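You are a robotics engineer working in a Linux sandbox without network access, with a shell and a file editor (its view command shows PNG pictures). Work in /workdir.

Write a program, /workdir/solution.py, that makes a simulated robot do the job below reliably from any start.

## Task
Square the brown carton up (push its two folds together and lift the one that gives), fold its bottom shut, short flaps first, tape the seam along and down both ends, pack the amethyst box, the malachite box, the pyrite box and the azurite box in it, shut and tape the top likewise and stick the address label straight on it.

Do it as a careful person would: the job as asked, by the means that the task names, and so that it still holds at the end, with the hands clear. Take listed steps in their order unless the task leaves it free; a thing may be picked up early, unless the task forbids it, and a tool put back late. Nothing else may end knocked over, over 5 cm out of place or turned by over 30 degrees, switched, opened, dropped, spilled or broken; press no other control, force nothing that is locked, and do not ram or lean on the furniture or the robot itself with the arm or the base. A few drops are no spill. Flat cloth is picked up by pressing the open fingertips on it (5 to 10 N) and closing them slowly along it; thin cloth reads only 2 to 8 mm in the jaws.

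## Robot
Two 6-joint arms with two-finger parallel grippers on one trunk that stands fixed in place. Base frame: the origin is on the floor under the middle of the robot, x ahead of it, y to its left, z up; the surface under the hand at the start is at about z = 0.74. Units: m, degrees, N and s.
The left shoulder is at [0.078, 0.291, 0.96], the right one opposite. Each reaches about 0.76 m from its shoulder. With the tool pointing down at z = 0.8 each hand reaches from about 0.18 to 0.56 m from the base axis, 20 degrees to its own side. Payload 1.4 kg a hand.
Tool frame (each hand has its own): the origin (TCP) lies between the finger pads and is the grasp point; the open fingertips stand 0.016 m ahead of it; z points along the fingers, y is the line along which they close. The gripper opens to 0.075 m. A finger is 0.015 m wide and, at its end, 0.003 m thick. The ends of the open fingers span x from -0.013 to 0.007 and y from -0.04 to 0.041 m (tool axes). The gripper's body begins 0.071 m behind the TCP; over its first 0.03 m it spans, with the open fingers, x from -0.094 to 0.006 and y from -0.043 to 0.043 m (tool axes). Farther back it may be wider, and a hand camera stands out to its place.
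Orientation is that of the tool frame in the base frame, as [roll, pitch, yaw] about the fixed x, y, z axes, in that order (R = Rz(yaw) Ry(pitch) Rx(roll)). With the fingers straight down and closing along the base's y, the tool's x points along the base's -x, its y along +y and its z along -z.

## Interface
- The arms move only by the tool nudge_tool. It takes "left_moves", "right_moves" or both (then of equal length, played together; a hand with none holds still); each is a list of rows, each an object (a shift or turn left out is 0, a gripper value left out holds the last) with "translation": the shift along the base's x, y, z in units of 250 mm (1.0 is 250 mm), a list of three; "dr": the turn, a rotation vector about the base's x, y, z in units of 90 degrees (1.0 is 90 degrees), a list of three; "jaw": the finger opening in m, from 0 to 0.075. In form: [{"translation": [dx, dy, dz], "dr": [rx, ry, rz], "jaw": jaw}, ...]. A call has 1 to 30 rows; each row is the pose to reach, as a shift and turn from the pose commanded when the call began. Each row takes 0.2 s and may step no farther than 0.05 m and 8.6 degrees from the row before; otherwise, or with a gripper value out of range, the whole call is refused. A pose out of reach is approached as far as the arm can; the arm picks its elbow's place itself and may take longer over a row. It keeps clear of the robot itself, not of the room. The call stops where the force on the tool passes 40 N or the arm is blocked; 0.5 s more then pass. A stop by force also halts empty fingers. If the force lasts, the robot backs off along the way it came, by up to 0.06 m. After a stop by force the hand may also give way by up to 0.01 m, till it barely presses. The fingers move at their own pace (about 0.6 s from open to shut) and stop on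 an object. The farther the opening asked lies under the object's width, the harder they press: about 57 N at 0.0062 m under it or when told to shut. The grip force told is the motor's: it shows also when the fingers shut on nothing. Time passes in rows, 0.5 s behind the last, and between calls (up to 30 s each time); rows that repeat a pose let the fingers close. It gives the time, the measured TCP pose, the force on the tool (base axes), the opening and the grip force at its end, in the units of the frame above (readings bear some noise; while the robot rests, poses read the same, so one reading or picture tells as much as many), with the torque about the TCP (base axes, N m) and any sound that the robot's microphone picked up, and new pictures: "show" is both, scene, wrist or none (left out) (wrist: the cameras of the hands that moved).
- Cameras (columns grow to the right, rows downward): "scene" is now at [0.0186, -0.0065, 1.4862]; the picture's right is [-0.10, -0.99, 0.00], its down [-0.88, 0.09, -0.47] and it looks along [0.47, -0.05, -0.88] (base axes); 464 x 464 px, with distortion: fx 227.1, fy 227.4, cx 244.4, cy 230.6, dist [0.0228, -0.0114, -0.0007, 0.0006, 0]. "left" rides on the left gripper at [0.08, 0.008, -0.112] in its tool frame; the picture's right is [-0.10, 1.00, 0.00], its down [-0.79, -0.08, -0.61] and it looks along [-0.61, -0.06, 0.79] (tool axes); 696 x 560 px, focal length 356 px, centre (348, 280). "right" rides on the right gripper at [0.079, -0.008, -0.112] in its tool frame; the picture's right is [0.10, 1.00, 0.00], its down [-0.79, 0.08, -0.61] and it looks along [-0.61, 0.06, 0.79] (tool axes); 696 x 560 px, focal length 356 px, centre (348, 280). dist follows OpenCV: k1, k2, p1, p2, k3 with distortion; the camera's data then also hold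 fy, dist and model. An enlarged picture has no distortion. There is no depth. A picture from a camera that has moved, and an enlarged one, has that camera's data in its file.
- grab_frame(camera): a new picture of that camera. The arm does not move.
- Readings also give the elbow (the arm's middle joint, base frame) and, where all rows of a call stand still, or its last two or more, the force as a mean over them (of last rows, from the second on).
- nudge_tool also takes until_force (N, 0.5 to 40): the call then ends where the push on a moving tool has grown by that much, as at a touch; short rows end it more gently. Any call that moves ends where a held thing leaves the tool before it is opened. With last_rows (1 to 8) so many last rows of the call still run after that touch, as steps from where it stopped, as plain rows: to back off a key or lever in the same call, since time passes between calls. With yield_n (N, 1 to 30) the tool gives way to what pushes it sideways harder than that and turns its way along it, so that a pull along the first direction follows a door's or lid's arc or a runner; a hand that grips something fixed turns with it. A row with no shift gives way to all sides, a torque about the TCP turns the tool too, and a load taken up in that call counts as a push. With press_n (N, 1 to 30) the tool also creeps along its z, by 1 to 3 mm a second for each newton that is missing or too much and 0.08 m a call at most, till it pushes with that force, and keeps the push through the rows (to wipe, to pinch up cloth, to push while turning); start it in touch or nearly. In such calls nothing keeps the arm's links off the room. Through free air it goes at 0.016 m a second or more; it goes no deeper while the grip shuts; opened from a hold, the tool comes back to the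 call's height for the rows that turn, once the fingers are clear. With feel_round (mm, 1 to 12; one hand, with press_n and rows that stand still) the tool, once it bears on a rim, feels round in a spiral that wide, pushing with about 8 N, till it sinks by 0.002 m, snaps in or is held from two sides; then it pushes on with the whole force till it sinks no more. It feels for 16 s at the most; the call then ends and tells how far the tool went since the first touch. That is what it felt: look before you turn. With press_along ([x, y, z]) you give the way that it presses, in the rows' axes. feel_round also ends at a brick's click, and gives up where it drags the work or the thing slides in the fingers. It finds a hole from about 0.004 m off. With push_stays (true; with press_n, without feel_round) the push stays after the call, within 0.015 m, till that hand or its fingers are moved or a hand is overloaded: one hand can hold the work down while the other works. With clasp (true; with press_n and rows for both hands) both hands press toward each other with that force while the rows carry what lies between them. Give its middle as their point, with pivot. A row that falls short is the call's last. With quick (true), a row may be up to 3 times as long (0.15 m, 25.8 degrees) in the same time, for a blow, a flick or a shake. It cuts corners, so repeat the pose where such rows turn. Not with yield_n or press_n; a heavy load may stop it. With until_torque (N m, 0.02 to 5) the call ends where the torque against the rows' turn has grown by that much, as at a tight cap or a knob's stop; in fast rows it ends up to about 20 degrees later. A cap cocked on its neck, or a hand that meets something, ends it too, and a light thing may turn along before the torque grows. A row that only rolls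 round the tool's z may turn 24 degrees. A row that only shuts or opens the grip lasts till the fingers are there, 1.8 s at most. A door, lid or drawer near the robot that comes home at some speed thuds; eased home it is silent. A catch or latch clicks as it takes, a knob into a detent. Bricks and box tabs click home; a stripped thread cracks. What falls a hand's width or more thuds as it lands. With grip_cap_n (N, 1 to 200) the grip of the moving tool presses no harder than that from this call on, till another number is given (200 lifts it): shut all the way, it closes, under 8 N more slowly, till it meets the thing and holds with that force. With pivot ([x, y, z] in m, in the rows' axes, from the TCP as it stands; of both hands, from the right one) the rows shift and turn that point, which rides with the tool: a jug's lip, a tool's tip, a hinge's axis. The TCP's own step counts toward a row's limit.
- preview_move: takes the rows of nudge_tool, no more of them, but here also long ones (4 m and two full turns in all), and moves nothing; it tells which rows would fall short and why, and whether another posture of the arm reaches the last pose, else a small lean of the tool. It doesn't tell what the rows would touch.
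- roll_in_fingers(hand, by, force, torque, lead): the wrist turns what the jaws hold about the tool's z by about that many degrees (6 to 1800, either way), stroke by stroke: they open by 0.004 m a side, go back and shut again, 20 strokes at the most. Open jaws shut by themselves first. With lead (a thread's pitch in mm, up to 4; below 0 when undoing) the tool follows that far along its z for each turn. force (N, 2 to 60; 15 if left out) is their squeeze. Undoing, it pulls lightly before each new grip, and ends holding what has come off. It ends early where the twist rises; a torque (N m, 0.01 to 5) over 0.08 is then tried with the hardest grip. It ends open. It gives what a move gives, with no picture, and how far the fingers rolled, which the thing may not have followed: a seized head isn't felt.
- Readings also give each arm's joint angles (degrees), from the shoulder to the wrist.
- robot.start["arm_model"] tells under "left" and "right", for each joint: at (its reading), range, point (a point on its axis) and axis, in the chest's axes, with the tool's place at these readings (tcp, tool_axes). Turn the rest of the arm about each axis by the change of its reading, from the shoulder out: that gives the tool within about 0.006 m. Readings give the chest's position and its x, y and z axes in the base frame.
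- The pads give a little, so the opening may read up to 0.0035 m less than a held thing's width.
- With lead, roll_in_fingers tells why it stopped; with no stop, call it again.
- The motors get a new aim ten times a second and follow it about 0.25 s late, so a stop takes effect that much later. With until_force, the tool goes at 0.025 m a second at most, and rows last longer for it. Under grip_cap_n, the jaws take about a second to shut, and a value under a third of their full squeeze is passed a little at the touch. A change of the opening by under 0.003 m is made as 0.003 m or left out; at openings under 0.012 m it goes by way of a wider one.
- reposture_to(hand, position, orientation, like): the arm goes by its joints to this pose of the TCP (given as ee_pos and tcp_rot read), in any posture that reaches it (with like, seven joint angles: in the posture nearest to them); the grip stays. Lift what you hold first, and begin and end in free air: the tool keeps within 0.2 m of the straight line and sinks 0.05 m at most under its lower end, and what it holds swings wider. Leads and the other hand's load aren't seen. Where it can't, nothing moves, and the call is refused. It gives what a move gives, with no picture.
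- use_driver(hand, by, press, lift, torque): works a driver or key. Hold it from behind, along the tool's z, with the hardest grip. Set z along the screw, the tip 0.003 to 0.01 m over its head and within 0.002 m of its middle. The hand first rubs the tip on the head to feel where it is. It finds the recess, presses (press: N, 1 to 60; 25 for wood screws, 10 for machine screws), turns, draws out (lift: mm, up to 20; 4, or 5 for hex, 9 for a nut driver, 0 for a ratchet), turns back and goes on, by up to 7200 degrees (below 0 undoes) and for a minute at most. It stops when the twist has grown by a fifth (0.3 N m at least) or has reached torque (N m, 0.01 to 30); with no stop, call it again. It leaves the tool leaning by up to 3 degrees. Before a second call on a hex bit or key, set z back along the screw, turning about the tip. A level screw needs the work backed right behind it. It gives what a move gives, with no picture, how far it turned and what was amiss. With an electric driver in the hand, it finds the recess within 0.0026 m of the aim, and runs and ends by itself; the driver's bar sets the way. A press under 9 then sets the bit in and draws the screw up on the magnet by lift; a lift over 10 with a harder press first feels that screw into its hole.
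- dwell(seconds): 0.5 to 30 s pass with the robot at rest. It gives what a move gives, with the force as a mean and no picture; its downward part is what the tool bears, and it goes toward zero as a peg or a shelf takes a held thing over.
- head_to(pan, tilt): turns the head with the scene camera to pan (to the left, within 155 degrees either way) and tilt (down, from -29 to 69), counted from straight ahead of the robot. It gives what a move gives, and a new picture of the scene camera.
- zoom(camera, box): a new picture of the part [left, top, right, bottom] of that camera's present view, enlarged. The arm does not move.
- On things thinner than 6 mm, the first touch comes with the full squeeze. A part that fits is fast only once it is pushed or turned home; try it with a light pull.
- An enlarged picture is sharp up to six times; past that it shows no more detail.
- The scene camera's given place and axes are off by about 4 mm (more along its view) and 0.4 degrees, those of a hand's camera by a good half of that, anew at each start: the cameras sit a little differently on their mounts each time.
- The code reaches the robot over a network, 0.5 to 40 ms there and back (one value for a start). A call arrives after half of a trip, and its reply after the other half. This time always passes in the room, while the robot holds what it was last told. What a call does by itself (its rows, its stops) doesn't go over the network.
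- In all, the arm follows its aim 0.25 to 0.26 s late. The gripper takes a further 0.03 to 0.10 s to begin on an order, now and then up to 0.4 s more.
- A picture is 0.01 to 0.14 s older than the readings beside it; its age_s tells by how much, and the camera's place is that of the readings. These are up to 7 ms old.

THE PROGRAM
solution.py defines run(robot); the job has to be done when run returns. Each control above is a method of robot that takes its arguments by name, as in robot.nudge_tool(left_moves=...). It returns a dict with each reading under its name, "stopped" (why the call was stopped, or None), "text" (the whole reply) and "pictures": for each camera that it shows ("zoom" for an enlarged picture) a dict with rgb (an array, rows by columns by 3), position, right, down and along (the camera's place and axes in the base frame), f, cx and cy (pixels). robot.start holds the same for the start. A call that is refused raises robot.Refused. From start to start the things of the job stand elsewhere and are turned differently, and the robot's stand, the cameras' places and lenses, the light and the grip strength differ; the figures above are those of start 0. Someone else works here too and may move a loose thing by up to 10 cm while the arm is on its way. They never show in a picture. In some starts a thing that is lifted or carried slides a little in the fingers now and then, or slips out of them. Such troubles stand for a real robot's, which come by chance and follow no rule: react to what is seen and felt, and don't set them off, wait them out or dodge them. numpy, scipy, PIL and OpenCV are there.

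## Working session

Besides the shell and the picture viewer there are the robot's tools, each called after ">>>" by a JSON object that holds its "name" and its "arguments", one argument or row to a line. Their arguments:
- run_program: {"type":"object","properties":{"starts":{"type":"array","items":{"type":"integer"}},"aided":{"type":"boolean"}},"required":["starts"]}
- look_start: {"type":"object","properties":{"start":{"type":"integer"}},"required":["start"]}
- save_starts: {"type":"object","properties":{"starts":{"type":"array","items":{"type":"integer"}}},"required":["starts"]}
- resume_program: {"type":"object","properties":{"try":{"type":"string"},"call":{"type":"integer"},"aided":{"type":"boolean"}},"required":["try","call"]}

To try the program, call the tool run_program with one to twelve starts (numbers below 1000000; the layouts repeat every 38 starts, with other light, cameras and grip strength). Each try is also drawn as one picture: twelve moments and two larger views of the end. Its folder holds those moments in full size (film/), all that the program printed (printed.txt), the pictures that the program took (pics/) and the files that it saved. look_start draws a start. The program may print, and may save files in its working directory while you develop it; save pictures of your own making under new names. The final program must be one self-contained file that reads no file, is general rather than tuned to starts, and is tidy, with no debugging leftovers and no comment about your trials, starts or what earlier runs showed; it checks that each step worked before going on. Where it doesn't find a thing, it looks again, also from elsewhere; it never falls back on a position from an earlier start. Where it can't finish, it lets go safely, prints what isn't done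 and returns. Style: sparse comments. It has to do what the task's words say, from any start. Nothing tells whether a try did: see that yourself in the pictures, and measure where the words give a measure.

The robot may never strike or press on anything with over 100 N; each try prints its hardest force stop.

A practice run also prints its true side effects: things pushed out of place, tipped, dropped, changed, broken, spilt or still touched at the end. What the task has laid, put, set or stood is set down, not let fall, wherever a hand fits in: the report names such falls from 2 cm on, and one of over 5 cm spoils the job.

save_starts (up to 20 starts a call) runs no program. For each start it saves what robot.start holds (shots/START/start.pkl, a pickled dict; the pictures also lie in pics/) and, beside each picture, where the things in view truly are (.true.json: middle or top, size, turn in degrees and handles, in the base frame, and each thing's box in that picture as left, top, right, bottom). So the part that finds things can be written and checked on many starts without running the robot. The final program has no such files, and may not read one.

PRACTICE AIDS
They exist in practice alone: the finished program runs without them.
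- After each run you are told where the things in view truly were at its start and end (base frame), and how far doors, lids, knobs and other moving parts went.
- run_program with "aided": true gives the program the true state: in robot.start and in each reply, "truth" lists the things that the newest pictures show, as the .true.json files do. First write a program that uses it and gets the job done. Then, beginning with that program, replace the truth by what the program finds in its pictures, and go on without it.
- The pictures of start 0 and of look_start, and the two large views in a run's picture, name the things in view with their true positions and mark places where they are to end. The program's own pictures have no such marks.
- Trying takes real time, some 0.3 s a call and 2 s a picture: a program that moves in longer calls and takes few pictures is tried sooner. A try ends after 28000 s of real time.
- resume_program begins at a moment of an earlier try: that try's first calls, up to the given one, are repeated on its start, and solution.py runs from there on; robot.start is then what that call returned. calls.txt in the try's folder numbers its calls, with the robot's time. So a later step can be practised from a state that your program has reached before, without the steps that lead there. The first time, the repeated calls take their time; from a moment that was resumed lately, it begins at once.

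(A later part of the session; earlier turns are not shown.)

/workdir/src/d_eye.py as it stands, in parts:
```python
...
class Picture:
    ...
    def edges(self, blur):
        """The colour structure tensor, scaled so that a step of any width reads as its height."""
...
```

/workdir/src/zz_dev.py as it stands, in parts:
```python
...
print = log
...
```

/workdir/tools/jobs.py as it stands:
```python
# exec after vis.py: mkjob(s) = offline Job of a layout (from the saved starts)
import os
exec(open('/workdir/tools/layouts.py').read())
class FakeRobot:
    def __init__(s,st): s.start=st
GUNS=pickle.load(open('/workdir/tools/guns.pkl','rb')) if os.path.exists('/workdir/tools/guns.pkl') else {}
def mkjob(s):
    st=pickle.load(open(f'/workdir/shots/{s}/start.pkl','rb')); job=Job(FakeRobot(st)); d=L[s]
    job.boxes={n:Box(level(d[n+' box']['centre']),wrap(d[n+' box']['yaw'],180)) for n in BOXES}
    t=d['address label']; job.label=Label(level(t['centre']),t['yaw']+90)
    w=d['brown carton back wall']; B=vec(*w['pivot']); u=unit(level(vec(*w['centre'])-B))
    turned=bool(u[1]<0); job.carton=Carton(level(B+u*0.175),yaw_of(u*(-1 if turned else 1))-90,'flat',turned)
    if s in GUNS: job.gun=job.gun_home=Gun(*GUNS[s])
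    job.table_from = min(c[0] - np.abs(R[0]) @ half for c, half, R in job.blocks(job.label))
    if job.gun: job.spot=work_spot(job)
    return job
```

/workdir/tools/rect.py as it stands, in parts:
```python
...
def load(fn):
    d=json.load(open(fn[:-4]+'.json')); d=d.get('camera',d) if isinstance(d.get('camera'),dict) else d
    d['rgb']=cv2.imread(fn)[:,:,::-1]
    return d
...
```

```bash
cd /workdir && cat src/d_eye.py
```

```text
# ------------------------------------------------------------------ vision

SAG = 0.012


class Picture:
    """An undistorted picture; shade holds balls (middles, radii) that may hide things in it."""

    def __init__(self, data, shade=None):
        self.eye = vec(*data['position'])
        self.axes = np.array([data['right'], data['down'], data['along']], float)
        self.f, self.cx, self.cy = data['f'], data['cx'], data['cy']
        self.rgb = data['rgb'].astype(np.float32)
        self.shade = shade
        self.slopes = {}
        log = np.log(cv2.GaussianBlur(self.rgb, (0, 0), 0.8) + 4)
        red, yellow, light = log[..., 0] - log[..., 1], log[..., 1] - log[..., 2], log[..., 1]
        wood = (red > 0.04) & (red < 0.4) & (yellow > 0.17) & (yellow < 0.62) & (light > 3.8)
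        wood = wood if wood.mean() > 0.02 else light > 0
        # Wood and card set the white balance: grey things come out at 0, 0.
        self.red = red - np.median(red[wood]) + 0.19
        self.yellow = yellow - np.median(yellow[wood]) + 0.35
        self.light = light - np.median(light[wood])

    def pixel(self, P):
        d = (np.asarray(P) - self.eye) @ self.axes.T
        z = np.maximum(d[..., 2], 1e-3)
        return np.stack([self.cx + self.f * d[..., 0] / z, self.cy + self.f * d[..., 1] / z], axis=-1)

    def point(self, pixels, z):
        pixels = np.asarray(pixels, float)
        u, v = (pixels[..., 0] - self.cx) / self.f, (pixels[..., 1] - self.cy) / self.f
        ray = np.stack([u, v, np.ones_like(u)], axis=-1) @ self.axes
        return self.eye + ray * ((z - self.eye[2]) / np.minimum(ray[..., 2], -1e-3))[..., None]

    def scale(self, P):
        return self.f / max((np.asarray(P) - self.eye) @ self.axes[2], 0.05)

    def sample(self, image, P):
        uv = self.pixel(P).astype(np.float32)
        flat = uv.reshape(-1, uv.shape[-2], 2)
        out = np.concatenate([cv2.remap(image, flat[i:i + 30000], None, cv2.INTER_LINEAR) for i in range(0, len(flat), 30000)])
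        return out.reshape(uv.shape[:-1] + image.shape[2:])

    def shows(self, P, parts=()):
        """Which points are inside the picture and hidden neither by the arms nor by these cuboids."""
        uv = self.pixel(P)
        seen = (uv > 3).all(axis=1) & (uv < np.array(self.rgb.shape[1::-1]) - 4).all(axis=1)
        sight = self.eye - P
        if self.shade is not None:
            middles, radii = self.shade
            d = middles[None] - P[:, None]
            t = np.clip(np.einsum('nmk,nk->nm', d, sight) / (sight ** 2).sum(axis=1)[:, None], 0, 1)
            seen &= (np.linalg.norm(d - t[..., None] * sight[:, None], axis=2) > radii).all(axis=1)
        for centre, half, R in parts:
            start, way, half = (P - centre) @ R, sight @ R + 1e-12, np.maximum(half - 0.0004, 1e-5)
            t0, t1 = (-half - start) / way, (half - start) / way
            seen &= np.maximum(np.minimum(t0, t1).max(axis=1), 0) >= np.maximum(t0, t1).min(axis=1)
        return seen

    def edges(self, blur):
        """The colour structure tensor, scaled so that a step of any width reads as its height."""
        blur = round(max(blur, 0.7) * 2) / 2
        if blur not in self.slopes:
            tones = np.dstack([self.light, 0.8 * self.yellow, 2.5 * (self.red - 0.45 * self.yellow)]).astype(np.float32)
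            tones = cv2.GaussianBlur(tones, (0, 0), blur) * np.float32(2.5 * np.hypot(blur, 1.1))
            gy, gx = np.gradient(tones, axis=(0, 1))
            self.slopes[blur] = np.dstack([(gx * gx).sum(axis=2), (gx * gy).sum(axis=2), (gy * gy).sum(axis=2)])
        return self.slopes[blur]

    def mask(self, colour):
        r, y, light = self.red, self.yellow, self.light
        return {'amethyst': lambda: (y < -0.16) & (r > 0.06),
                'azurite': lambda: (y < -0.2) & (r < -0.08) & (r < -0.25 * y - 0.16),
                'malachite': lambda: (r < -0.18) & (y > 0.06),
                'pyrite': lambda: (y > 0.52) & (r > -0.1) & (r < 0.3 * y),
                'red': lambda: (r > 0.5) & (y < 0.4 * r),
                'white': lambda: (np.hypot(r, y) < 0.15) & (light > -0.15)}[colour]()


def blobs(mask, least):
    contours = cv2.findContours(mask.astype(np.uint8), cv2.RETR_EXTERNAL, cv2.CHAIN_APPROX_NONE)[0]
    return [c[:, 0] for c in contours if len(c) >= least]


def footprint(pic, outline, z):
    """Middle, yaw, length and width of the least rectangle round an outline that lies at this height."""
    (x, y), (a, b), yaw = cv2.minAreaRect(pic.point(outline, z)[:, :2].astype(np.float32) * 1000)
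    return vec(x, y, 0) / 1000, wrap(yaw + 90 * (b > a), 180), max(a, b) / 1000, min(a, b) / 1000


def cuboid_edges(centre, half, R):
    corners = centre + (CORNERS * half) @ R.T
    return [(corners[i], corners[j]) for i, j in itertools.combinations(range(8), 2)
            if np.abs(CORNERS[i] - CORNERS[j]).sum() == 2 and np.linalg.norm(corners[i] - corners[j]) > 0.006]


def dots(lines, pitch):
    """Points along the lines, and the direction at each."""
    points, ways = [], []
    for p, q in lines:
        n = max(1, round(np.linalg.norm(q - p) / pitch))
        points.append(p + np.outer((np.arange(n) + 0.5) / n, q - p))
        ways.append(np.tile(unit(q - p), (n, 1)))
    return np.vstack(points), np.vstack(ways)


def outline(pic, thing, pitch):
    """Dots on those edges of a thing that the picture can show, in the thing's own axes."""
    points, ways = dots([e for part in thing.parts() for e in cuboid_edges(*part)] + thing.marks(), pitch)
    seen = pic.shows(thing.place(points), [(thing.place(c), half, rot(UP, thing.yaw) @ R) for c, half, R in thing.solids()])
    return points[seen], ways[seen]


def evidence(pic, P, ways, blur, shifts):
    """For each shift, how well (0 to 1) the picture has edges along the ways at the points."""
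    along = pic.pixel(P + ways * 0.002) - pic.pixel(P)
    tx, ty = (along / np.linalg.norm(along, axis=1, keepdims=True)).T
    J = pic.sample(pic.edges(blur * pic.scale(P.mean(axis=0))), P[None] + shifts[:, None])
    across = J[..., 0] * ty * ty - 2 * J[..., 1] * tx * ty + J[..., 2] * tx * tx
    step = np.sqrt(np.maximum(across - 2 * (J[..., 0] + J[..., 2] - across), 0))
    return (step / (step + 0.1)).mean(axis=1)


def fit(pic, thing, reach=0.012, swing=6.0, rise=0.0):
    """Shifts and turns a thing till its edges match the picture; gives it with its score."""
    size = max(np.linalg.norm(half[:2]) for _, half, _ in thing.bulk())
    score = 0.0
    for step in (size / 30, size / 80, size / 250):
        points, ways = outline(pic, thing, size / 12)
        if len(points) < 12:
            return thing, 0.0
        turn = np.degrees(step / size) * 1.3
        line, lift, yaws = (np.arange(-np.ceil(a / b), np.ceil(a / b) + 0.5) * b
                            for a, b in ((reach, step), (rise, step * 2), (swing, turn)))
        shifts = np.stack(np.meshgrid(line, line, lift), axis=-1).reshape(-1, 3)
        scores = np.array([evidence(pic, thing.centre + points @ rot(UP, thing.yaw + a).T,
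                                    ways @ rot(UP, thing.yaw + a).T, step * 0.7, shifts) for a in yaws])
        i, j = np.unravel_index(scores.argmax(), scores.shape)
        thing, score = replace(thing, centre=thing.centre + shifts[j], yaw=thing.yaw + yaws[i]), scores[i, j]
        reach, swing, rise = step * 1.2, turn * 1.2, rise and step * 2
    return thing, score


def fit_tilted(pic, thing, pivot):
    """Refines a fit for one point of the thing, allowing for a camera that is not tilted as it reads."""
    points, ways = outline(pic, thing, 0.004)

    def misfit(x, blur):
        R = rot(UP, thing.yaw) @ from_rotvec(np.radians(x[3:]))
        return -evidence(pic, thing.place(pivot) + x[:3] / 1000 + (points - pivot) @ R.T, ways @ R.T, blur / 1000, np.zeros((1, 3)))[0]
    x = np.zeros(6)
    for blur in (1.5, 0.7, 0.7, 0.3):
        x = minimize(misfit, x, (blur,), 'Nelder-Mead', options={'initial_simplex': x + np.eye(7, 6) * 2 * blur}).x
    return replace(thing, centre=thing.place(pivot) + x[:3] / 1000 - rot(UP, thing.yaw + x[5]) @ pivot, yaw=thing.yaw + x[5])


def best_fit(tries, least):
    thing, score = max(tries, key=lambda t: t[1], default=(None, 0))
    return thing if score >= least else None


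def on_table(P):
    return 0.12 < P[0] < 0.8 and -0.8 < P[1] < 0.62


def find_table_edge(pic, behind):
    """How far ahead the table begins: the first change of tone all across, coming from `behind`."""
    xs, ys = np.arange(behind, 0.15, -0.003), np.linspace(-0.24, 0.3, 45)
    tones, steps = np.dstack([pic.light, pic.yellow, 2 * pic.red]).astype(np.float32), []
    for slope in (-0.02, 0, 0.02):
        tone = pic.sample(tones, np.stack(np.broadcast_arrays(xs[:, None] + ys * slope, ys, TABLE), axis=-1))
        change = [np.median(part, axis=1) for part in np.split(tone[4:] - tone[:-4], 3, axis=1)]
        steps.append(np.linalg.norm(change, axis=2).min(axis=0))
    return next((x - 0.01 for x, step in zip(xs, np.max(steps, axis=0)) if step > 0.12), xs[-1])


def find_flat(pics):
    """The flat carton, by the two dark slots between its upper flaps."""
    tries = []
    for pic in pics:
        size = int(0.011 * pic.scale((0.4, -0.15, TABLE))) | 1
        dark = cv2.morphologyEx(pic.light, cv2.MORPH_BLACKHAT, np.ones((size, size), np.uint8))
        for slot in blobs((dark > 0.3) & (pic.yellow > 0.15), 30):
            middle, yaw, length, width = footprint(pic, slot, TABLE + 0.011)
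            if 0.04 < length < 0.085 and width < 0.012 and on_table(middle):
                for end, turned in itertools.product((1, -1), (False, True)):
                    centre = middle - rot(UP, yaw) @ vec(0.082 * end, -0.035 if turned else 0.035, 0)
                    tries.append(fit(pic, Carton(centre, yaw, 'flat', turned), 0.012, 4))
    return best_fit(tries, 0.4)


def shows_box(pic, name, box, blocks=()):
    """Whether the lid has its colour there, as far as it can be seen."""
    lid = box.place(dots(rectangle(0.028, 0.019, TABLE + BOX[2]), 0.008)[0])
    seen = lid[pic.shows(lid, blocks)]
    return len(seen) <= 8 or pic.sample(cv2.dilate(pic.mask(name).astype(np.float32), np.ones((7, 7))), seen).mean() > 0.6


def find_box(pics, name):
    tries = []
    for pic in pics:
        lid = cv2.morphologyEx(pic.mask(name).astype(np.uint8), cv2.MORPH_CLOSE, np.ones((5, 5), np.uint8))
        for blob in blobs(lid, 60):
            middle, yaw, length, width = footprint(pic, blob, TABLE + BOX[2] - 0.004)
            if 0.045 < length < 0.095 and 0.03 < width < 0.075 and on_table(middle):
                tries += [(pic, fit(pic, Box(middle, yaw + a), 0.009, 14)) for a in ((0, 90) if length < width * 1.15 else (0,))]
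    return best_fit([(box, score * (1 if shows_box(pic, name, box) else 0.75)) for pic, (box, score) in tries], 0.45)


def find_label(pics, z=LABEL_Z):
    tries = []
    for pic in pics:
        size = int(0.018 * pic.scale((0.55, 0.15, LABEL_Z))) | 1
        kernel = cv2.getStructuringElement(cv2.MORPH_ELLIPSE, (size, size))
        paper = np.zeros(pic.light.shape, np.uint8)
        cv2.fillPoly(paper, blobs(pic.mask('white'), 60), 1)
        for blob in blobs(cv2.morphologyEx(paper, cv2.MORPH_OPEN, kernel), 60):
            middle, yaw, length, width = footprint(pic, blob, z)
            if abs(length - LABEL[0]) < 0.02 and abs(width - LABEL[1]) < 0.03 and on_table(middle):
                tries.append(fit(pic, Label(level(middle, z - LABEL_Z), yaw), 0.012, 6))
    return best_fit(tries, 0.5)


def find_gun(pics):
    """The tape gun: flat, by its red hub and its red handle; else by its handle and the best match of its outline."""
    handle, tries = dots(rectangle(0.05, 0.005, 0.008), 0.01)[0] + HANDLE, []
    reds = [(pic, cv2.morphologyEx(pic.mask('red').astype(np.float32), cv2.MORPH_OPEN, np.ones((7, 7), np.uint8))) for pic in pics]
    for pic, red in reds:
        for blob in blobs(red, 60):
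            hub, _, length, width = footprint(pic, blob, 0.795)
            if 0.055 < width and length < 0.09 and on_table(hub):
                guns = [Gun(hub - rot(UP, yaw) @ ROLL, yaw) for yaw in range(-180, 180, 2)]
                covers = [pic.sample(red, gun.at(handle)).mean() for gun in guns]
                if max(covers) > 0.7:
                    tries.append(fit(pic, guns[np.argmax(covers)], 0.006, 7))
    for pic, red in reds if best_fit(tries, 0.62) is None else []:
        for blob, lie, sign in itertools.product(blobs(red, 60), RESTING, (1, -1)):
            middle, yaw, length, width = footprint(pic, blob, 0.768)
            if 0.06 < length < 0.2 and width < 0.065 and on_table(middle):
                ends = {s: Gun(np.zeros(3), 0, lie).local(HANDLE + EX * 0.06 * s) for s in (-1, 1)}
                tail, neck = (pic.point(pic.pixel(level(middle + heading(yaw) * sign * s * (length / 2 - 0.008), 0.768)), end[2])
                              for s, end in ends.items())
                yaw = np.degrees(np.arctan2(*(neck - tail)[1::-1]))
                gun, score = fit(pic, Gun(level(tail - rot(UP, yaw) @ ends[-1]), yaw, lie), 0.03, 20)
                tries.append((gun, score * (0.5 + 0.5 * pic.shows(gun.at(dots(circle(ROLL, 0.055), 1)[0])).mean())))
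    return best_fit(tries, 0.45)


def find_tip(pic, P, R):
    """The tip of the dark, closed fingers that are thought to end at P."""
    size = int(0.003 * pic.scale(P)) | 1
    grey = (pic.light < -0.1) & (np.abs(pic.yellow) < 0.19) & (np.abs(pic.red) < 0.12)
    dark = cv2.morphologyEx(grey.astype(np.uint8), cv2.MORPH_OPEN, np.ones((size, size), np.uint8))
    way = unit(pic.pixel(P + R[:, 2] * 0.01) - pic.pixel(P))
    fingers = max(blobs(dark, 60), default=None,
                  key=lambda blob: cv2.pointPolygonTest(blob, tuple(pic.pixel(P - R[:, 2] * 0.06).astype(np.float32)), True))
    if fingers is None:
        return None
    fingers = fingers[np.linalg.norm(fingers - pic.pixel(P), axis=1) < 0.04 * pic.scale(P)]
    end = fingers[fingers @ way > np.max(fingers @ way, initial=-1e9) - 0.003 * pic.scale(P)]
    seen = pic.point(end.mean(axis=0), P[2] - SAG) if len(end) else None
    return seen if seen is not None and apart(seen, P) < 0.03 else None


def find_roller(pic, P):
    """The black end of the gun's roller, which is thought to be at P."""
    size = int(0.004 * pic.scale(P)) | 1
    black = (pic.light < -0.8) & (np.abs(pic.yellow) < 0.22) & (np.abs(pic.red) < 0.35)
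    black = cv2.morphologyEx(black.astype(np.uint8), cv2.MORPH_OPEN, np.ones((size, size), np.uint8))
    spots = [pic.point(cv2.minEnclosingCircle(blob)[0], P[2]) for blob in blobs(black, 12)
             if cv2.minEnclosingCircle(blob)[1] < 0.018 * pic.scale(P)]
    seen = min(spots, key=lambda spot: apart(spot, P), default=None)
    return seen if seen is not None and apart(seen, P) < 0.06 else None


def roughness(pic, grain):
    """High (up to 1) on the corrugated edges of card."""
    fine = np.abs(pic.light - cv2.GaussianBlur(pic.light, (0, 0), grain))
    return cv2.GaussianBlur(fine / (fine + 0.15), (0, 0), 0.8 * grain)


def flap_stands(pic, carton, k):
    """Whether the corrugated edge of an upper flap shows where it would if that stood up."""
    rough, scores = roughness(pic, 2), []
    for angle in range(-12, 22 if k in (NEAR, FAR) else 40, 2):
        middle, half, R = replace(carton, flaps=(angle,) * 4).parts()[3 * k + 1]
        rim = carton.place(middle + R[:, 2] * half[2] + np.outer(np.linspace(-0.9, 0.9, 21), R[:, 0] * half[0]))
        scores.append(np.median(pic.sample(rough, rim)))
    print('   rim', k, round(float(max(scores)), 2))
    return max(scores) > 0.38


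def lies_inside(pic, carton, name):
    """Whether the box's colour shows over the floor of the open carton."""
    grid = np.stack(np.meshgrid(np.arange(-0.068, 0.069, 0.003), np.arange(-0.1, 0.101, 0.003), TABLE + 0.042), axis=-1)
    floor = replace(carton, centre=level(carton.centre)).place(grid.reshape(-1, 3))
    return pic.sample(pic.mask(name).astype(np.float32), floor[pic.shows(floor)]).sum() > 12


def held_label_twist(pic, P, yaw):
    """How far the label that is held at P is turned from this yaw, if its edge in the fingers shows."""
    paper = cv2.morphologyEx(pic.mask('white').astype(np.uint8), cv2.MORPH_OPEN, np.ones((3, 3), np.uint8))
    for blob in sorted(blobs(paper, 100), key=cv2.contourArea, reverse=True):
        x, y, _ = ((pic.point(blob, P[2] - SAG) - P) @ rot(UP, yaw)).T
        a, b = np.argmax(y - 2 * x), np.argmax(-y - 2 * x)
        print('   blob', mm((x.mean(), y.mean(), np.ptp(x), np.ptp(y))), mm((x[a], y[a], x[b], y[b])))
        if apart((x.mean(), y.mean()), (0.03, 0)) < 0.06 and min(np.ptp(x), np.ptp(y)) > 0.025:
            whole = abs(y[a] - y[b] - LABEL[1]) < 0.015 and abs(x[a] + x[b] + 0.03) < 0.06
            return np.degrees(np.arctan2(x[b] - x[a], y[a] - y[b])) * whole
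    return 0.0


def fit_rim(pic, carton):
    """Shifts and turns the open carton till the corrugated edges of its flaps match a close picture."""
    rough = roughness(pic, 3)
    points = dots(rectangle(WIDTH / 2, LENGTH / 2, carton.hinge + FLAP - 0.002), 0.008)[0]
    points = points[pic.shows(carton.place(points))]
    if len(points) < 25:
        return carton, 0.0
    for step, count in ((0.003, 7), (0.001, 3)):
        line, yaws = np.arange(-count, count + 1) * step, carton.yaw + np.arange(-4, 5) * step * 600
        shifts = np.stack(np.meshgrid(line, line, np.arange(-3, 4) * step * 1.5), axis=-1).reshape(-1, 3)
        scores = np.array([pic.sample(rough, carton.centre + points @ rot(UP, a).T + shifts[:, None]).mean(axis=1) for a in yaws])
        i, j = np.unravel_index(scores.argmax(), scores.shape)
        carton = replace(carton, centre=carton.centre + shifts[j], yaw=yaws[i])
    return carton, scores[i, j]


def seam_is_taped(pic, carton, places):
    """Whether the seam is more orange than the card beside it at all these places."""
    def tone(right, lines):
        return np.median(pic.sample(pic.red + pic.yellow, np.array([carton.at(right, ahead, 0.002) for ahead in lines])))
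    print('   seam', *[round(float(tone(right, np.linspace(-0.012, 0.012, 8)) - tone(right, (-0.05, -0.04, 0.04, 0.05))), 2) for right in places])
    return all(tone(right, np.linspace(-0.012, 0.012, 8)) > tone(right, (-0.05, -0.04, 0.04, 0.05)) + 0.12 for right in places)


def wall_is_taped(pic, carton):
    """Whether the tape runs well down the right end wall, from where the picture shows its upper edge."""
    depths, lines = np.arange(-0.03, 0.1, 0.002), np.arange(-0.06, 0.061, 0.004)
    wall = np.array([[carton.at(LENGTH / 2 + 0.002, ahead, -depth) for ahead in lines] for depth in depths])
    tone, light = pic.sample(pic.red + pic.yellow, wall), pic.sample(pic.light, wall)
    middle = max(range(9, 22), key=lambda i: tone[15:45, i - 5:i + 6].sum())
    beside = [middle - 9, middle - 8, middle + 8, middle + 9]
    edge = 2 + np.abs(light[3:29, beside] - light[1:27, beside]).sum(axis=1).argmax()
    taped = np.median(tone[:, middle - 3:middle + 4], axis=1) > np.median(tone[edge + 4:edge + 25, beside]) + 0.15
    print('   wall', round(lines[middle], 3), round(depths[edge], 3), ''.join('#' if t else '.' for t in taped[edge:]))
    run = max(re.finditer('1+|$', ''.join(map(str, taped.astype(int)))), key=lambda found: len(found[0]))
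    return run.start() <= edge + 9 and run.end() > max(edge, run.start()) + 20


def fit_carton(pic, guess, wide):
    ranges = ((0.004, 3), (0.025, 12), (0.11, 45))[:2 + wide]
    carton, score = max((fit(pic, guess, reach, swing) for reach, swing in ranges), key=lambda t: t[1])
    if guess.stance != 'upright' and guess.flaps[NEAR] < 30:
        for skews, reach, swing in ((np.arange(-24, 25, 8), 0.008, 8), (np.arange(-3, 4, 3), 0.003, 2)):
            carton, score = max((fit(pic, replace(carton, skew=carton.skew + a), reach, swing) for a in skews), key=lambda t: t[1])
    return replace(carton, yaw=wrap(carton.yaw, 180)), score
```

```bash
cd /workdir && cat tools/dry.py; cat tools/ov.sh; python3 -c "
import pickle; print(pickle.load(open('tools/edges.pkl','rb')))"; grep -h "cam \[" runs/109_*/log.txt; grep -n "turn_upright" -A14 runs/109_start72/log.txt | cut -c1-200 | head -40
```

```text
# dry.py [starts]: whole job on a perfect robot without pictures; reports poses near the limits and arms that touch things or each other
import sys,glob,pickle,traceback,re as _re,builtins,time
args=sys.argv[1:]; sys.argv=sys.argv[:1]
src=''.join(open(f).read() for f in sorted(glob.glob('/workdir/src/*.py')) if 'zz_' not in f)
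src=src.replace('raise Trouble(f\'there is no free','RAISE(f\'there is no free').replace("raise Trouble('the tape gun is out","RAISE('the tape gun is out").replace('raise Trouble(f\'the {name} box cannot','RAISE(f\'the {name} box cannot').replace("raise Trouble('there is no room","RAISE('there is no room")
src=src.replace('raise Trouble(','(').replace("            give_up(","            (").replace("        give_up(","        (").replace('folds.floor = felt','pass')
src=_re.sub(r"\n *print\('   .*","",src).replace("if bot.point('left', GRIP_AT)[2] - seen","if 1 or bot.point('left', GRIP_AT)[2] - seen")
exec(src); np.set_printoptions(precision=3,suppress=True,linewidth=200)
exec(open('/workdir/tools/jobs.py').read())
def RAISE(s): raise Trouble(s)
def who(): return '<'.join(f.name for f in traceback.extract_stack()[::-1] if f.name[0] not in '<_' and f.name not in ('who','go','play','main','note_bad'))[:44]
BAD={}
def note_bad(kind,v,*more):
    k=kind+' '+who()
    if k not in BAD or v<BAD[k][0]: BAD[k]=(round(float(v)),*more)
TRUE={}
_loaded=loaded
def _play(self,paths,**o):
    n=len(next(iter(paths.values())))
    for h,path in paths.items():
        w=min(path,key=lambda p:room(h,p))
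        if room(h,w)<1: note_bad('reach '+h,room(h,w),np.round(joints(h,w[0],w[1])[0]).astype(int).tolist())
    if 'travel' in who():
        for i in range(0,n,2):
            b={h:self.balls(h,paths[h][i] if h in paths else self.aim[h]) for h in HANDS}
            d=(np.linalg.norm(b['left'][0][:,None]-b['right'][0],axis=2)-b['left'][1][:,None]-b['right'][1]).min()
            if d<0.005: note_bad('arms',d*1000)
            for h in paths:
                g=gap(*b[h],JOB.label.blocks()[1:]+[k for t in JOB.boxes.values() for k in t.blocks()])
                if g<-0.001: note_bad('touch '+h,g*1000)
    for h,path in paths.items():
        self.aim[h]=path[-1][:2]
        for p in path:
            if p[2] is not None: self.now[h+'_width']=p[2]
Bot.play=_play; Bot.read=lambda s,h: s.aim[h] if hasattr(s,'aim') else (links(h,PARK)[4:]); Bot.wait=lambda s,t:None
Job.turn_head=Job.look=Job.look_from=lambda *a:None
def _see(s,*o,**st): s.carton=replace(s.carton,**st); s.others=[]
Job.see_carton=_see; Job.look_round=lambda s:(s.park(),setattr(s,"packed",[n for n in BOXES if n not in s.boxes])); Job.boxes_stay=lambda s:True; Job.find=lambda s,n,f,last,span:last
fit=lambda pic,t,*a:(t,1); fit_rim=fit; shows_box=lies_inside=wall_is_taped=lambda *a:True; flap_stands=lambda *a:False; seam_is_taped=lambda p,c,pl:len(pl)>2
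find_roller=lambda pic,P:P; held_label_twist=lambda p,P,y:0; find_label=lambda *a:Label(JOB.carton.centre,-90)
fit_tilted=lambda pic,t,*a:t
find_bias=lambda *a:np.zeros(3)
class P0:
    light=yellow=np.zeros((4,4))
    def shows(s,P,*a): return np.ones(len(P),bool)
    def sample(s,im,P): return np.ones(len(P))
Job.look=lambda *a:P0()
_mg=move_gun
def move_gun(job,there):
    if job.carton.stance=='flat': print('   moves gun first',there)
    _mg(job,there)
EDGE=pickle.load(open('/workdir/tools/edges.pkl','rb'))
def main(s,seed):
    global JOB
    job=JOB=mkjob(s); r=np.random.default_rng(seed); BAD.clear(); job.table_from=EDGE[s]+r.uniform(-0.012,0.012)
    cam=vec(*r.uniform(-0.012,0.012,2),0)
    for n in job.boxes: job.boxes[n]=replace(job.boxes[n],centre=job.boxes[n].centre-cam)
    job.carton=replace(job.carton,centre=job.carton.centre-cam); job.label=replace(job.label,centre=job.label.centre-cam)
    job.bot.offset={h:cam+vec(*r.uniform(-0.006,0.006,2),0) for h in HANDS}
    G={0:(534,-539,5),1:(516,-538,3),2:(599,-492,11),4:(459,-404,11),5:(515,-501,3),7:(479,-500,35),8:(571,-428,32),10:(564,-498,-14),12:(517,-420,35),14:(514,-523,3),17:(392,-324,4),20:(594,-474,-7),21:(589,-500,7),25:(429,-457,11),33:(520,-447,11),34:(558,-540,8),6:(350,-520,20),9:(430,-580,20),16:(360,-540,0),18:(460,-500,12),19:(450,-550,20),24:(380,-470,-10),27:(470,-440,11),29:(460,-530,18),30:(350,-520,-10),31:(470,-350,20)}
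    g=G.get(s) or (1000*(EDGE[s]+r.uniform(0.15,0.33)),1000*min(r.uniform(-0.56,-0.33),job.carton.centre[1]-0.27),r.uniform(-20,35))
    job.gun=job.gun_home=Gun(vec(g[0],g[1],0)/1000,g[2]); job.label_side=-1 if job.carton.turned else 1
    job.spot=work_spot(job); t=time.time(); head=f'{s} gun {np.round(g)} edge {EDGE[s]} spot {np.round(job.spot[:2],2)}'
    for what,step in STEPS[2:]:
        try: step(job)
        except Trouble as e: print(head,'TROUBLE',what,e); break
    print(head,f'{time.time()-t:.0f}s',*[f'\n     {k} {v}' for k,v in BAD.items()],flush=True)
for s in map(int,args or range(38)): main(s%38,s)
#!/bin/bash
# ov.sh RUN : troubles per start
for d in /workdir/runs/$1_start*; do echo "#### ${d##*/}"; grep -E "^==|TROUBLE|FAILED|^end|!!|Traceback|Error|^[a-z]" $d/log.txt | awk '/^==/{h=$2" "$3" "$4;next}{if(h!=""){print "  ["h"]";h=""} print}' | cut -c1-170; done
{0: 0.2, 1: 0.25, 2: 0.35, 3: 0.25, 4: 0.25, 5: 0.25, 6: 0.2, 7: 0.25, 8: 0.3, 9: 0.2, 10: 0.3, 11: 0.2, 12: 0.25, 13: 0.2, 14: 0.3, 15: 0.25, 16: 0.2, 17: 0.2, 18: 0.25, 19: 0.2, 20: 0.25, 21: 0.3, 22: 0.3, 23: 0.2, 24: 0.2, 25: 0.2, 26: 0.25, 27: 0.25, 28: 0.25, 29: 0.2, 30: 0.2, 31: 0.25, 32: 0.3, 33: 0.3, 34: 0.35, 35: 0.25, 36: 0.25, 37: 0.25}
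  cam [-7 -1] flat [330 -187] 9 False spot [370 -110] edge 0.15 gun [456 -505] -12
  cam [-0 -1] flat [398 -300] -2 False spot [350 -130] edge 0.2 gun [448 -568] 33
  cam [4 1] flat [380 -256] 3 False spot [350 -130] edge 0.2 gun [417 -560] 12
  cam [-3 -7] flat [429 -210] -10 False spot [360 -120] edge 0.25 gun [462 -545] 11
  cam [0 -4] flat [315 -54] 23 False spot [370 -70] edge 0.19 gun [385 -325] 5
  cam [-2 0] flat [430 -204] 1 False spot [370 -70] edge 0.25 gun [464 -505] 11
  cam [2 -4] flat [461 -166] 16 False spot [380 -110] edge 0.3 gun [616 -526] 9
  cam [-3 -5] flat [420 -190] 7 False spot [370 -100] edge 0.19 gun [378 -456] 18
  cam [-1 -7] flat [428 -117] -28 False spot [370 -70] edge 0.25 gun [432 -458] 17
  cam [-6 1] flat [433 -156] 1 False spot [370 -70] edge 0.25 gun [468 -458] 11
  cam [4 -2] flat [306 -174] 22 False spot [340 -90] edge 0.18 gun [401 -508] -8
  cam [-2 -15] flat [475 -281] 15 False spot [440 -50] edge 0.35 gun [552 -521] 8
59:== 9 turn_upright t=572.9
60-  578 see hover<take_by_ends<lay_dow bo[451 -45] y1 s0 sc0.46 err[2 -3] C[447 -57 859] y91 t90 W90 B102/102/90/91 T0/-0/?/?
61-  595 see recognise<lay_down<turn_up ly[463 -26] y-4 s0 sc0.24 err  y42 t90 W? B?/?/?/? T?/?/?/?
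62-  595 see recognise<lay_down<turn_up ly[463 -28] y-3 s0 sc0.26 err  y42 t90 W? B?/?/?/? T?/?/?/?
63-  595 see recognise<lay_down<turn_up bo[567 2] y4 s0 sc0.27 err  y42 t90 W? B?/?/?/? T?/?/?/?
64-  595 see recognise<lay_down<turn_up up[557 18] y15 s0 sc0.25 err  y42 t90 W? B?/?/?/? T?/?/?/?
65-  TROUBLE: the carton is not as expected
66-  610 see recognise<recover ly[463 -25] y-3 s0 sc0.24 err  y42 t90 W? B?/?/?/? T?/?/?/?
67-  610 see recognise<recover ly[463 -25] y-4 s0 sc0.26 err  y42 t90 W? B?/?/?/? T?/?/?/?
68-  610 see recognise<recover bo[570 -47] y-3 s0 sc0.32 err  y42 t90 W? B?/?/?/? T?/?/?/?
69-  610 see recognise<recover up[569 -51] y-2 s0 sc0.30 err  y42 t90 W? B?/?/?/? T?/?/?/?
70-  TROUBLE: the carton is not as expected
71-  618 see recognise<recover ly[463 -25] y-3 s0 sc0.24 err  y42 t90 W? B?/?/?/? T?/?/?/?
72-  618 see recognise<recover ly[466 6] y-7 s0 sc0.26 err  y42 t90 W? B?/?/?/? T?/?/?/?
73-  618 see recognise<recover bo[570 -47] y-2 s0 sc0.32 err  y42 t90 W? B?/?/?/? T?/?/?/?
```

```bash
cd /workdir && cat src/g_flaps.py; grep -n "stand_up" -A22 runs/109_start62/log.txt | cut -c1-200 | head -50
```

```text
# ------------------------------------------------------------------- flaps

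def short_flaps(bot, carton, angle, force):
    """The inner fingertip of each open hand on its short flap."""
    goal, reach = {}, np.interp(angle, (30, 80), (0.056, 0.046))
    for h in HANDS:
        s = SIDE[h]
        inward = carton.right * s
        way, push = inward * sin(angle) + UP * cos(angle), inward * cos(angle) - UP * sin(angle)
        R = down(carton.yaw, 14, -s * np.interp(angle, (30, 110), (24, 4)))
        goal[h] = bot.pose(h, carton.at(-s * LENGTH / 2, -0.022, -0.004) + way * reach - push * 0.006, R, 0.075,
                           vec(-0.003, -s * 0.039, 0.013), push * force)
    return goal


def fold_short_flaps(job):
    """Folds both in and nips each to its wall for a while, which sets the crease so far that they stay down."""
    bot = job.bot
    straighten(job)
    job.hover(lambda: short_flaps(bot, job.carton, -25, 0), 0.03)
    carton = job.carton
    job.expect(replace(carton, flaps=TUCKED))

    def nip(depth, jaw, force):
        return {h: bot.pose(h, carton.at(-SIDE[h] * 0.102, -0.022, -depth), down(carton.yaw, 14, -4 * SIDE[h]), jaw, force=-UP * force)
                for h in HANDS}
    bot.go(short_flaps(bot, carton, -20, 0))
    bot.settle(*HANDS)
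    bot.go(*[short_flaps(bot, carton, a, f) for a, f in ((-5, 0), (5, 2), (20, 3.5), (40, 4), (60, 4.5), (80, 4.5), (100, 4), (125, 4))], step=0.01)
    for jaw in (0.055, 0.03, 0.014):
        bot.go(nip(0.036, jaw, 2), hold=2, grip_cap_n=12)
    bot.wait(12)
    bot.go(nip(0.03, 0.075, 1), hold=3)
    bot.go(*[short_flaps(bot, carton, a, 0) for a in (110, 90, 70)], step=0.008)
    bot.go({h: bot.shifted(h, UP * 0.06) for h in HANDS})
    job.park()
    pic = job.see_carton()
    if any(flap_stands(pic, job.carton, k) for k in (LEFT, RIGHT)):
        raise Trouble('a short flap is not down')


@dataclass(frozen=True)
class Pinch:
    """A hand's hold on the side edge of a long flap: near is 1 for the near flap, -1 for the far one.

    slant: how steeply the fingers come down along the upright flap. flip: which of them is inside.
    """
    hand: str
    near: int
    slant: float
    flip: int

    def pose(self, bot, carton, angle, back=0.0, jaw=None, lead=0.0):
        """lead rolls the hand farther than the flap."""
        s, inward = SIDE[self.hand], carton.ahead * self.near
        way, led = (inward * sin(a) + UP * cos(a) for a in (angle, angle + lead))
        R = frame(carton.right * s * cos(self.slant) - led * sin(self.slant), np.cross(led, carton.right) * self.flip)
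        return bot.pose(self.hand, carton.at(-s * 0.084, -self.near * WIDTH / 2) + way * 0.05 - R[:, 2] * back, R, jaw)

    def margin(self, bot, carton, blocks):
        goals = [{self.hand: self.pose(bot, carton, angle, back, jaw, lead)}
                 for angle, back, jaw, lead in ((0, 0.05, 0.05, 10), (0, 0, 0.05, 10), (45, 0.05, 0.02, 0), (78, 0, 0, 8))]
        reach = least_room(*goals)
        return reach if reach < 0 else min(reach, 1000 * gap(*bot.sweep(*goals), blocks))


def best_pinches(job, carton):
    """A pinch for each hand, and the least margin of the two."""
    blocks, plans = job.blocks(job.carton) + [TABLE_TOP], []
    for near in (1, -1):
        rated = [max(((pinch.margin(job.bot, carton, blocks) - pinch.slant / 30, pinch) for pinch in
                      (Pinch(h, near * s, slant, flip) for slant in range(0, 51, 5) for flip in (1, -1))), key=lambda r: r[0])
                 for h, s in SIDE.items()]
        plans.append((min(margin for margin, _ in rated), [pinch for _, pinch in rated]))
    return max(plans, key=lambda plan: plan[0])


def fold_long_flaps(job):
    """Rolls them in with the wrists and holds them, which leaves them half shut."""
    bot = job.bot
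    margin, pinches = best_pinches(job, job.carton)
    if margin < 4:
        straighten(job, max(range(-20, 21, 5), key=lambda yaw: best_pinches(job, replace(job.carton, centre=job.spot, yaw=yaw))[0]), 3)
        margin, pinches = best_pinches(job, job.carton)
    print('   pinch', round(margin, 1), [(p.near, p.slant, p.flip) for p in pinches])

    def standing(pic):
        return [pinch for pinch in pinches if flap_stands(pic, job.carton, NEAR if pinch.near > 0 else FAR)]

    def goal(*where, **how):
        return {pinch.hand: pinch.pose(bot, job.carton, *where, **how) for pinch in pinches}
    pinches = standing(job.see_carton()) if job.attempt else pinches
    if pinches:
        job.hover(lambda: goal(0, 0.05, 0.05, 10), 0)
        bot.go(goal(0, 0.035, lead=10))
        bot.settle(*goal(0))
        bot.go(goal(0, lead=10), step=0.01)
        bot.settle(*goal(0))
        job.expect(replace(job.carton, flaps=AJAR))
        bot.go(goal(0, jaw=0.0015, lead=10), hold=6, grip_cap_n=200)
        for angle in (10, 30, 50, 65, 78):
            bot.go(goal(angle - 5, lead=8), goal(angle, lead=8), step=0.008, turn=4)
        bot.wait(15)
        bot.go(goal(65), goal(55), goal(45), step=0.008, turn=4)
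        bot.go(goal(45, jaw=0.02), hold=3)
        bot.go(goal(45, 0.05), step=0.012)
        job.park()
    if standing(job.see_carton(flaps=AJAR)):
        raise Trouble('a long flap still stands up')
13:== 3 stand_up t=184.8
14-  190 see hover<take_by_ends<slide<r ly[330 -31] y11 s-3 sc0.61 err[-2 -2] C[328 -34 814] y-79 t0 W92 B0/-0/?/0 T1/-0/?/0
15:  200 see slide<raise_up<stand_up ly[397 -117] y3 s0 sc0.57 err[-1 0] C[396 -122 814] y-88 t0 W90 B0/-0/?/? T-0/-0/?/0
16:  208 see hover<raise_up<stand_up ly[397 -131] y3 s8 sc0.50 err[-1 -2] C[396 -134 812] y-87 t0 W80 B0/-0/0/0 T-0/?/?/0
17-  TROUBLE: the flap is not in the fingers
18-  232 see recognise<recover bo[397 -186] y-4 s0 sc0.24 err[40 -284] C[354 92 814] y178 t0 W? B?/-0/1/-1 T?/?/?/?
19-  232 see recognise<recover bo[476 -164] y-4 s-13 sc0.27 err[119 -262] C[354 92 814] y178 t0 W? B?/-0/1/-1 T?/?/?/?
20-  232 see recognise<recover ly[309 -186] y-0 s-8 sc0.28 err[-48 -284] C[354 92 814] y178 t0 W? B?/-0/1/-1 T?/?/?/?
21-  TROUBLE: the carton is not as expected
22-  243 see recognise<recover bo[397 -185] y-4 s3 sc0.23 err[40 -283] C[354 92 814] y178 t0 W? B?/-0/1/-1 T?/?/?/?
23-  243 see recognise<recover bo[479 -162] y-3 s-19 sc0.27 err[122 -260] C[354 92 814] y178 t0 W? B?/-0/1/-1 T?/?/?/?
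24-  243 see recognise<recover ly[309 -189] y0 s-11 sc0.27 err[-47 -287] C[354 92 814] y178 t0 W? B?/-0/1/-1 T?/?/?/?
25-  TROUBLE: the carton is not as expected
26-  254 see recognise<recover bo[397 -186] y-4 s0 sc0.24 err[40 -284] C[354 92 814] y178 t0 W? B?/-0/1/-1 T?/?/?/?
27-  254 see recognise<recover bo[476 -164] y-5 s-13 sc0.27 err[119 -262] C[354 92 814] y178 t0 W? B?/-0/1/-1 T?/?/?/?
28-  254 see recognise<recover ly[309 -218] y0 s24 sc0.27 err[-48 -316] C[354 92 814] y178 t0 W? B?/-0/1/-1 T?/?/?/?
29-  TROUBLE: the carton is not as expected
30-  263 see recognise<recover bo[397 -186] y-4 s0 sc0.24 err[40 -284] C[354 92 814] y178 t0 W? B?/-0/1/-1 T?/?/?/?
31-  263 see recognise<recover bo[484 -165] y-2 s-8 sc0.27 err[127 -263] C[354 92 814] y178 t0 W? B?/-0/1/-1 T?/?/?/?
32-  263 see recognise<recover ly[309 -182] y-0 s-5 sc0.27 err[-48 -280] C[354 92 814] y178 t0 W? B?/-0/1/-1 T?/?/?/?
33-  TROUBLE: the carton is not as expected
34-  272 see recognise<recover bo[397 -187] y-4 s0 sc0.24 err[40 -285] C[354 92 814] y178 t0 W? B?/-0/1/-1 T?/?/?/?
35-  272 see recognise<recover bo[483 -166] y-2 s-8 sc0.27 err[126 -263] C[354 92 814] y178 t0 W? B?/-0/1/-1 T?/?/?/?
36-  272 see recognise<recover ly[309 -186] y-0 s-8 sc0.27 err[-48 -284] C[354 92 814] y178 t0 W? B?/-0/1/-1 T?/?/?/?
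37-  TROUBLE: the carton is not as expected
38-FAILED Trouble('gave up')
```

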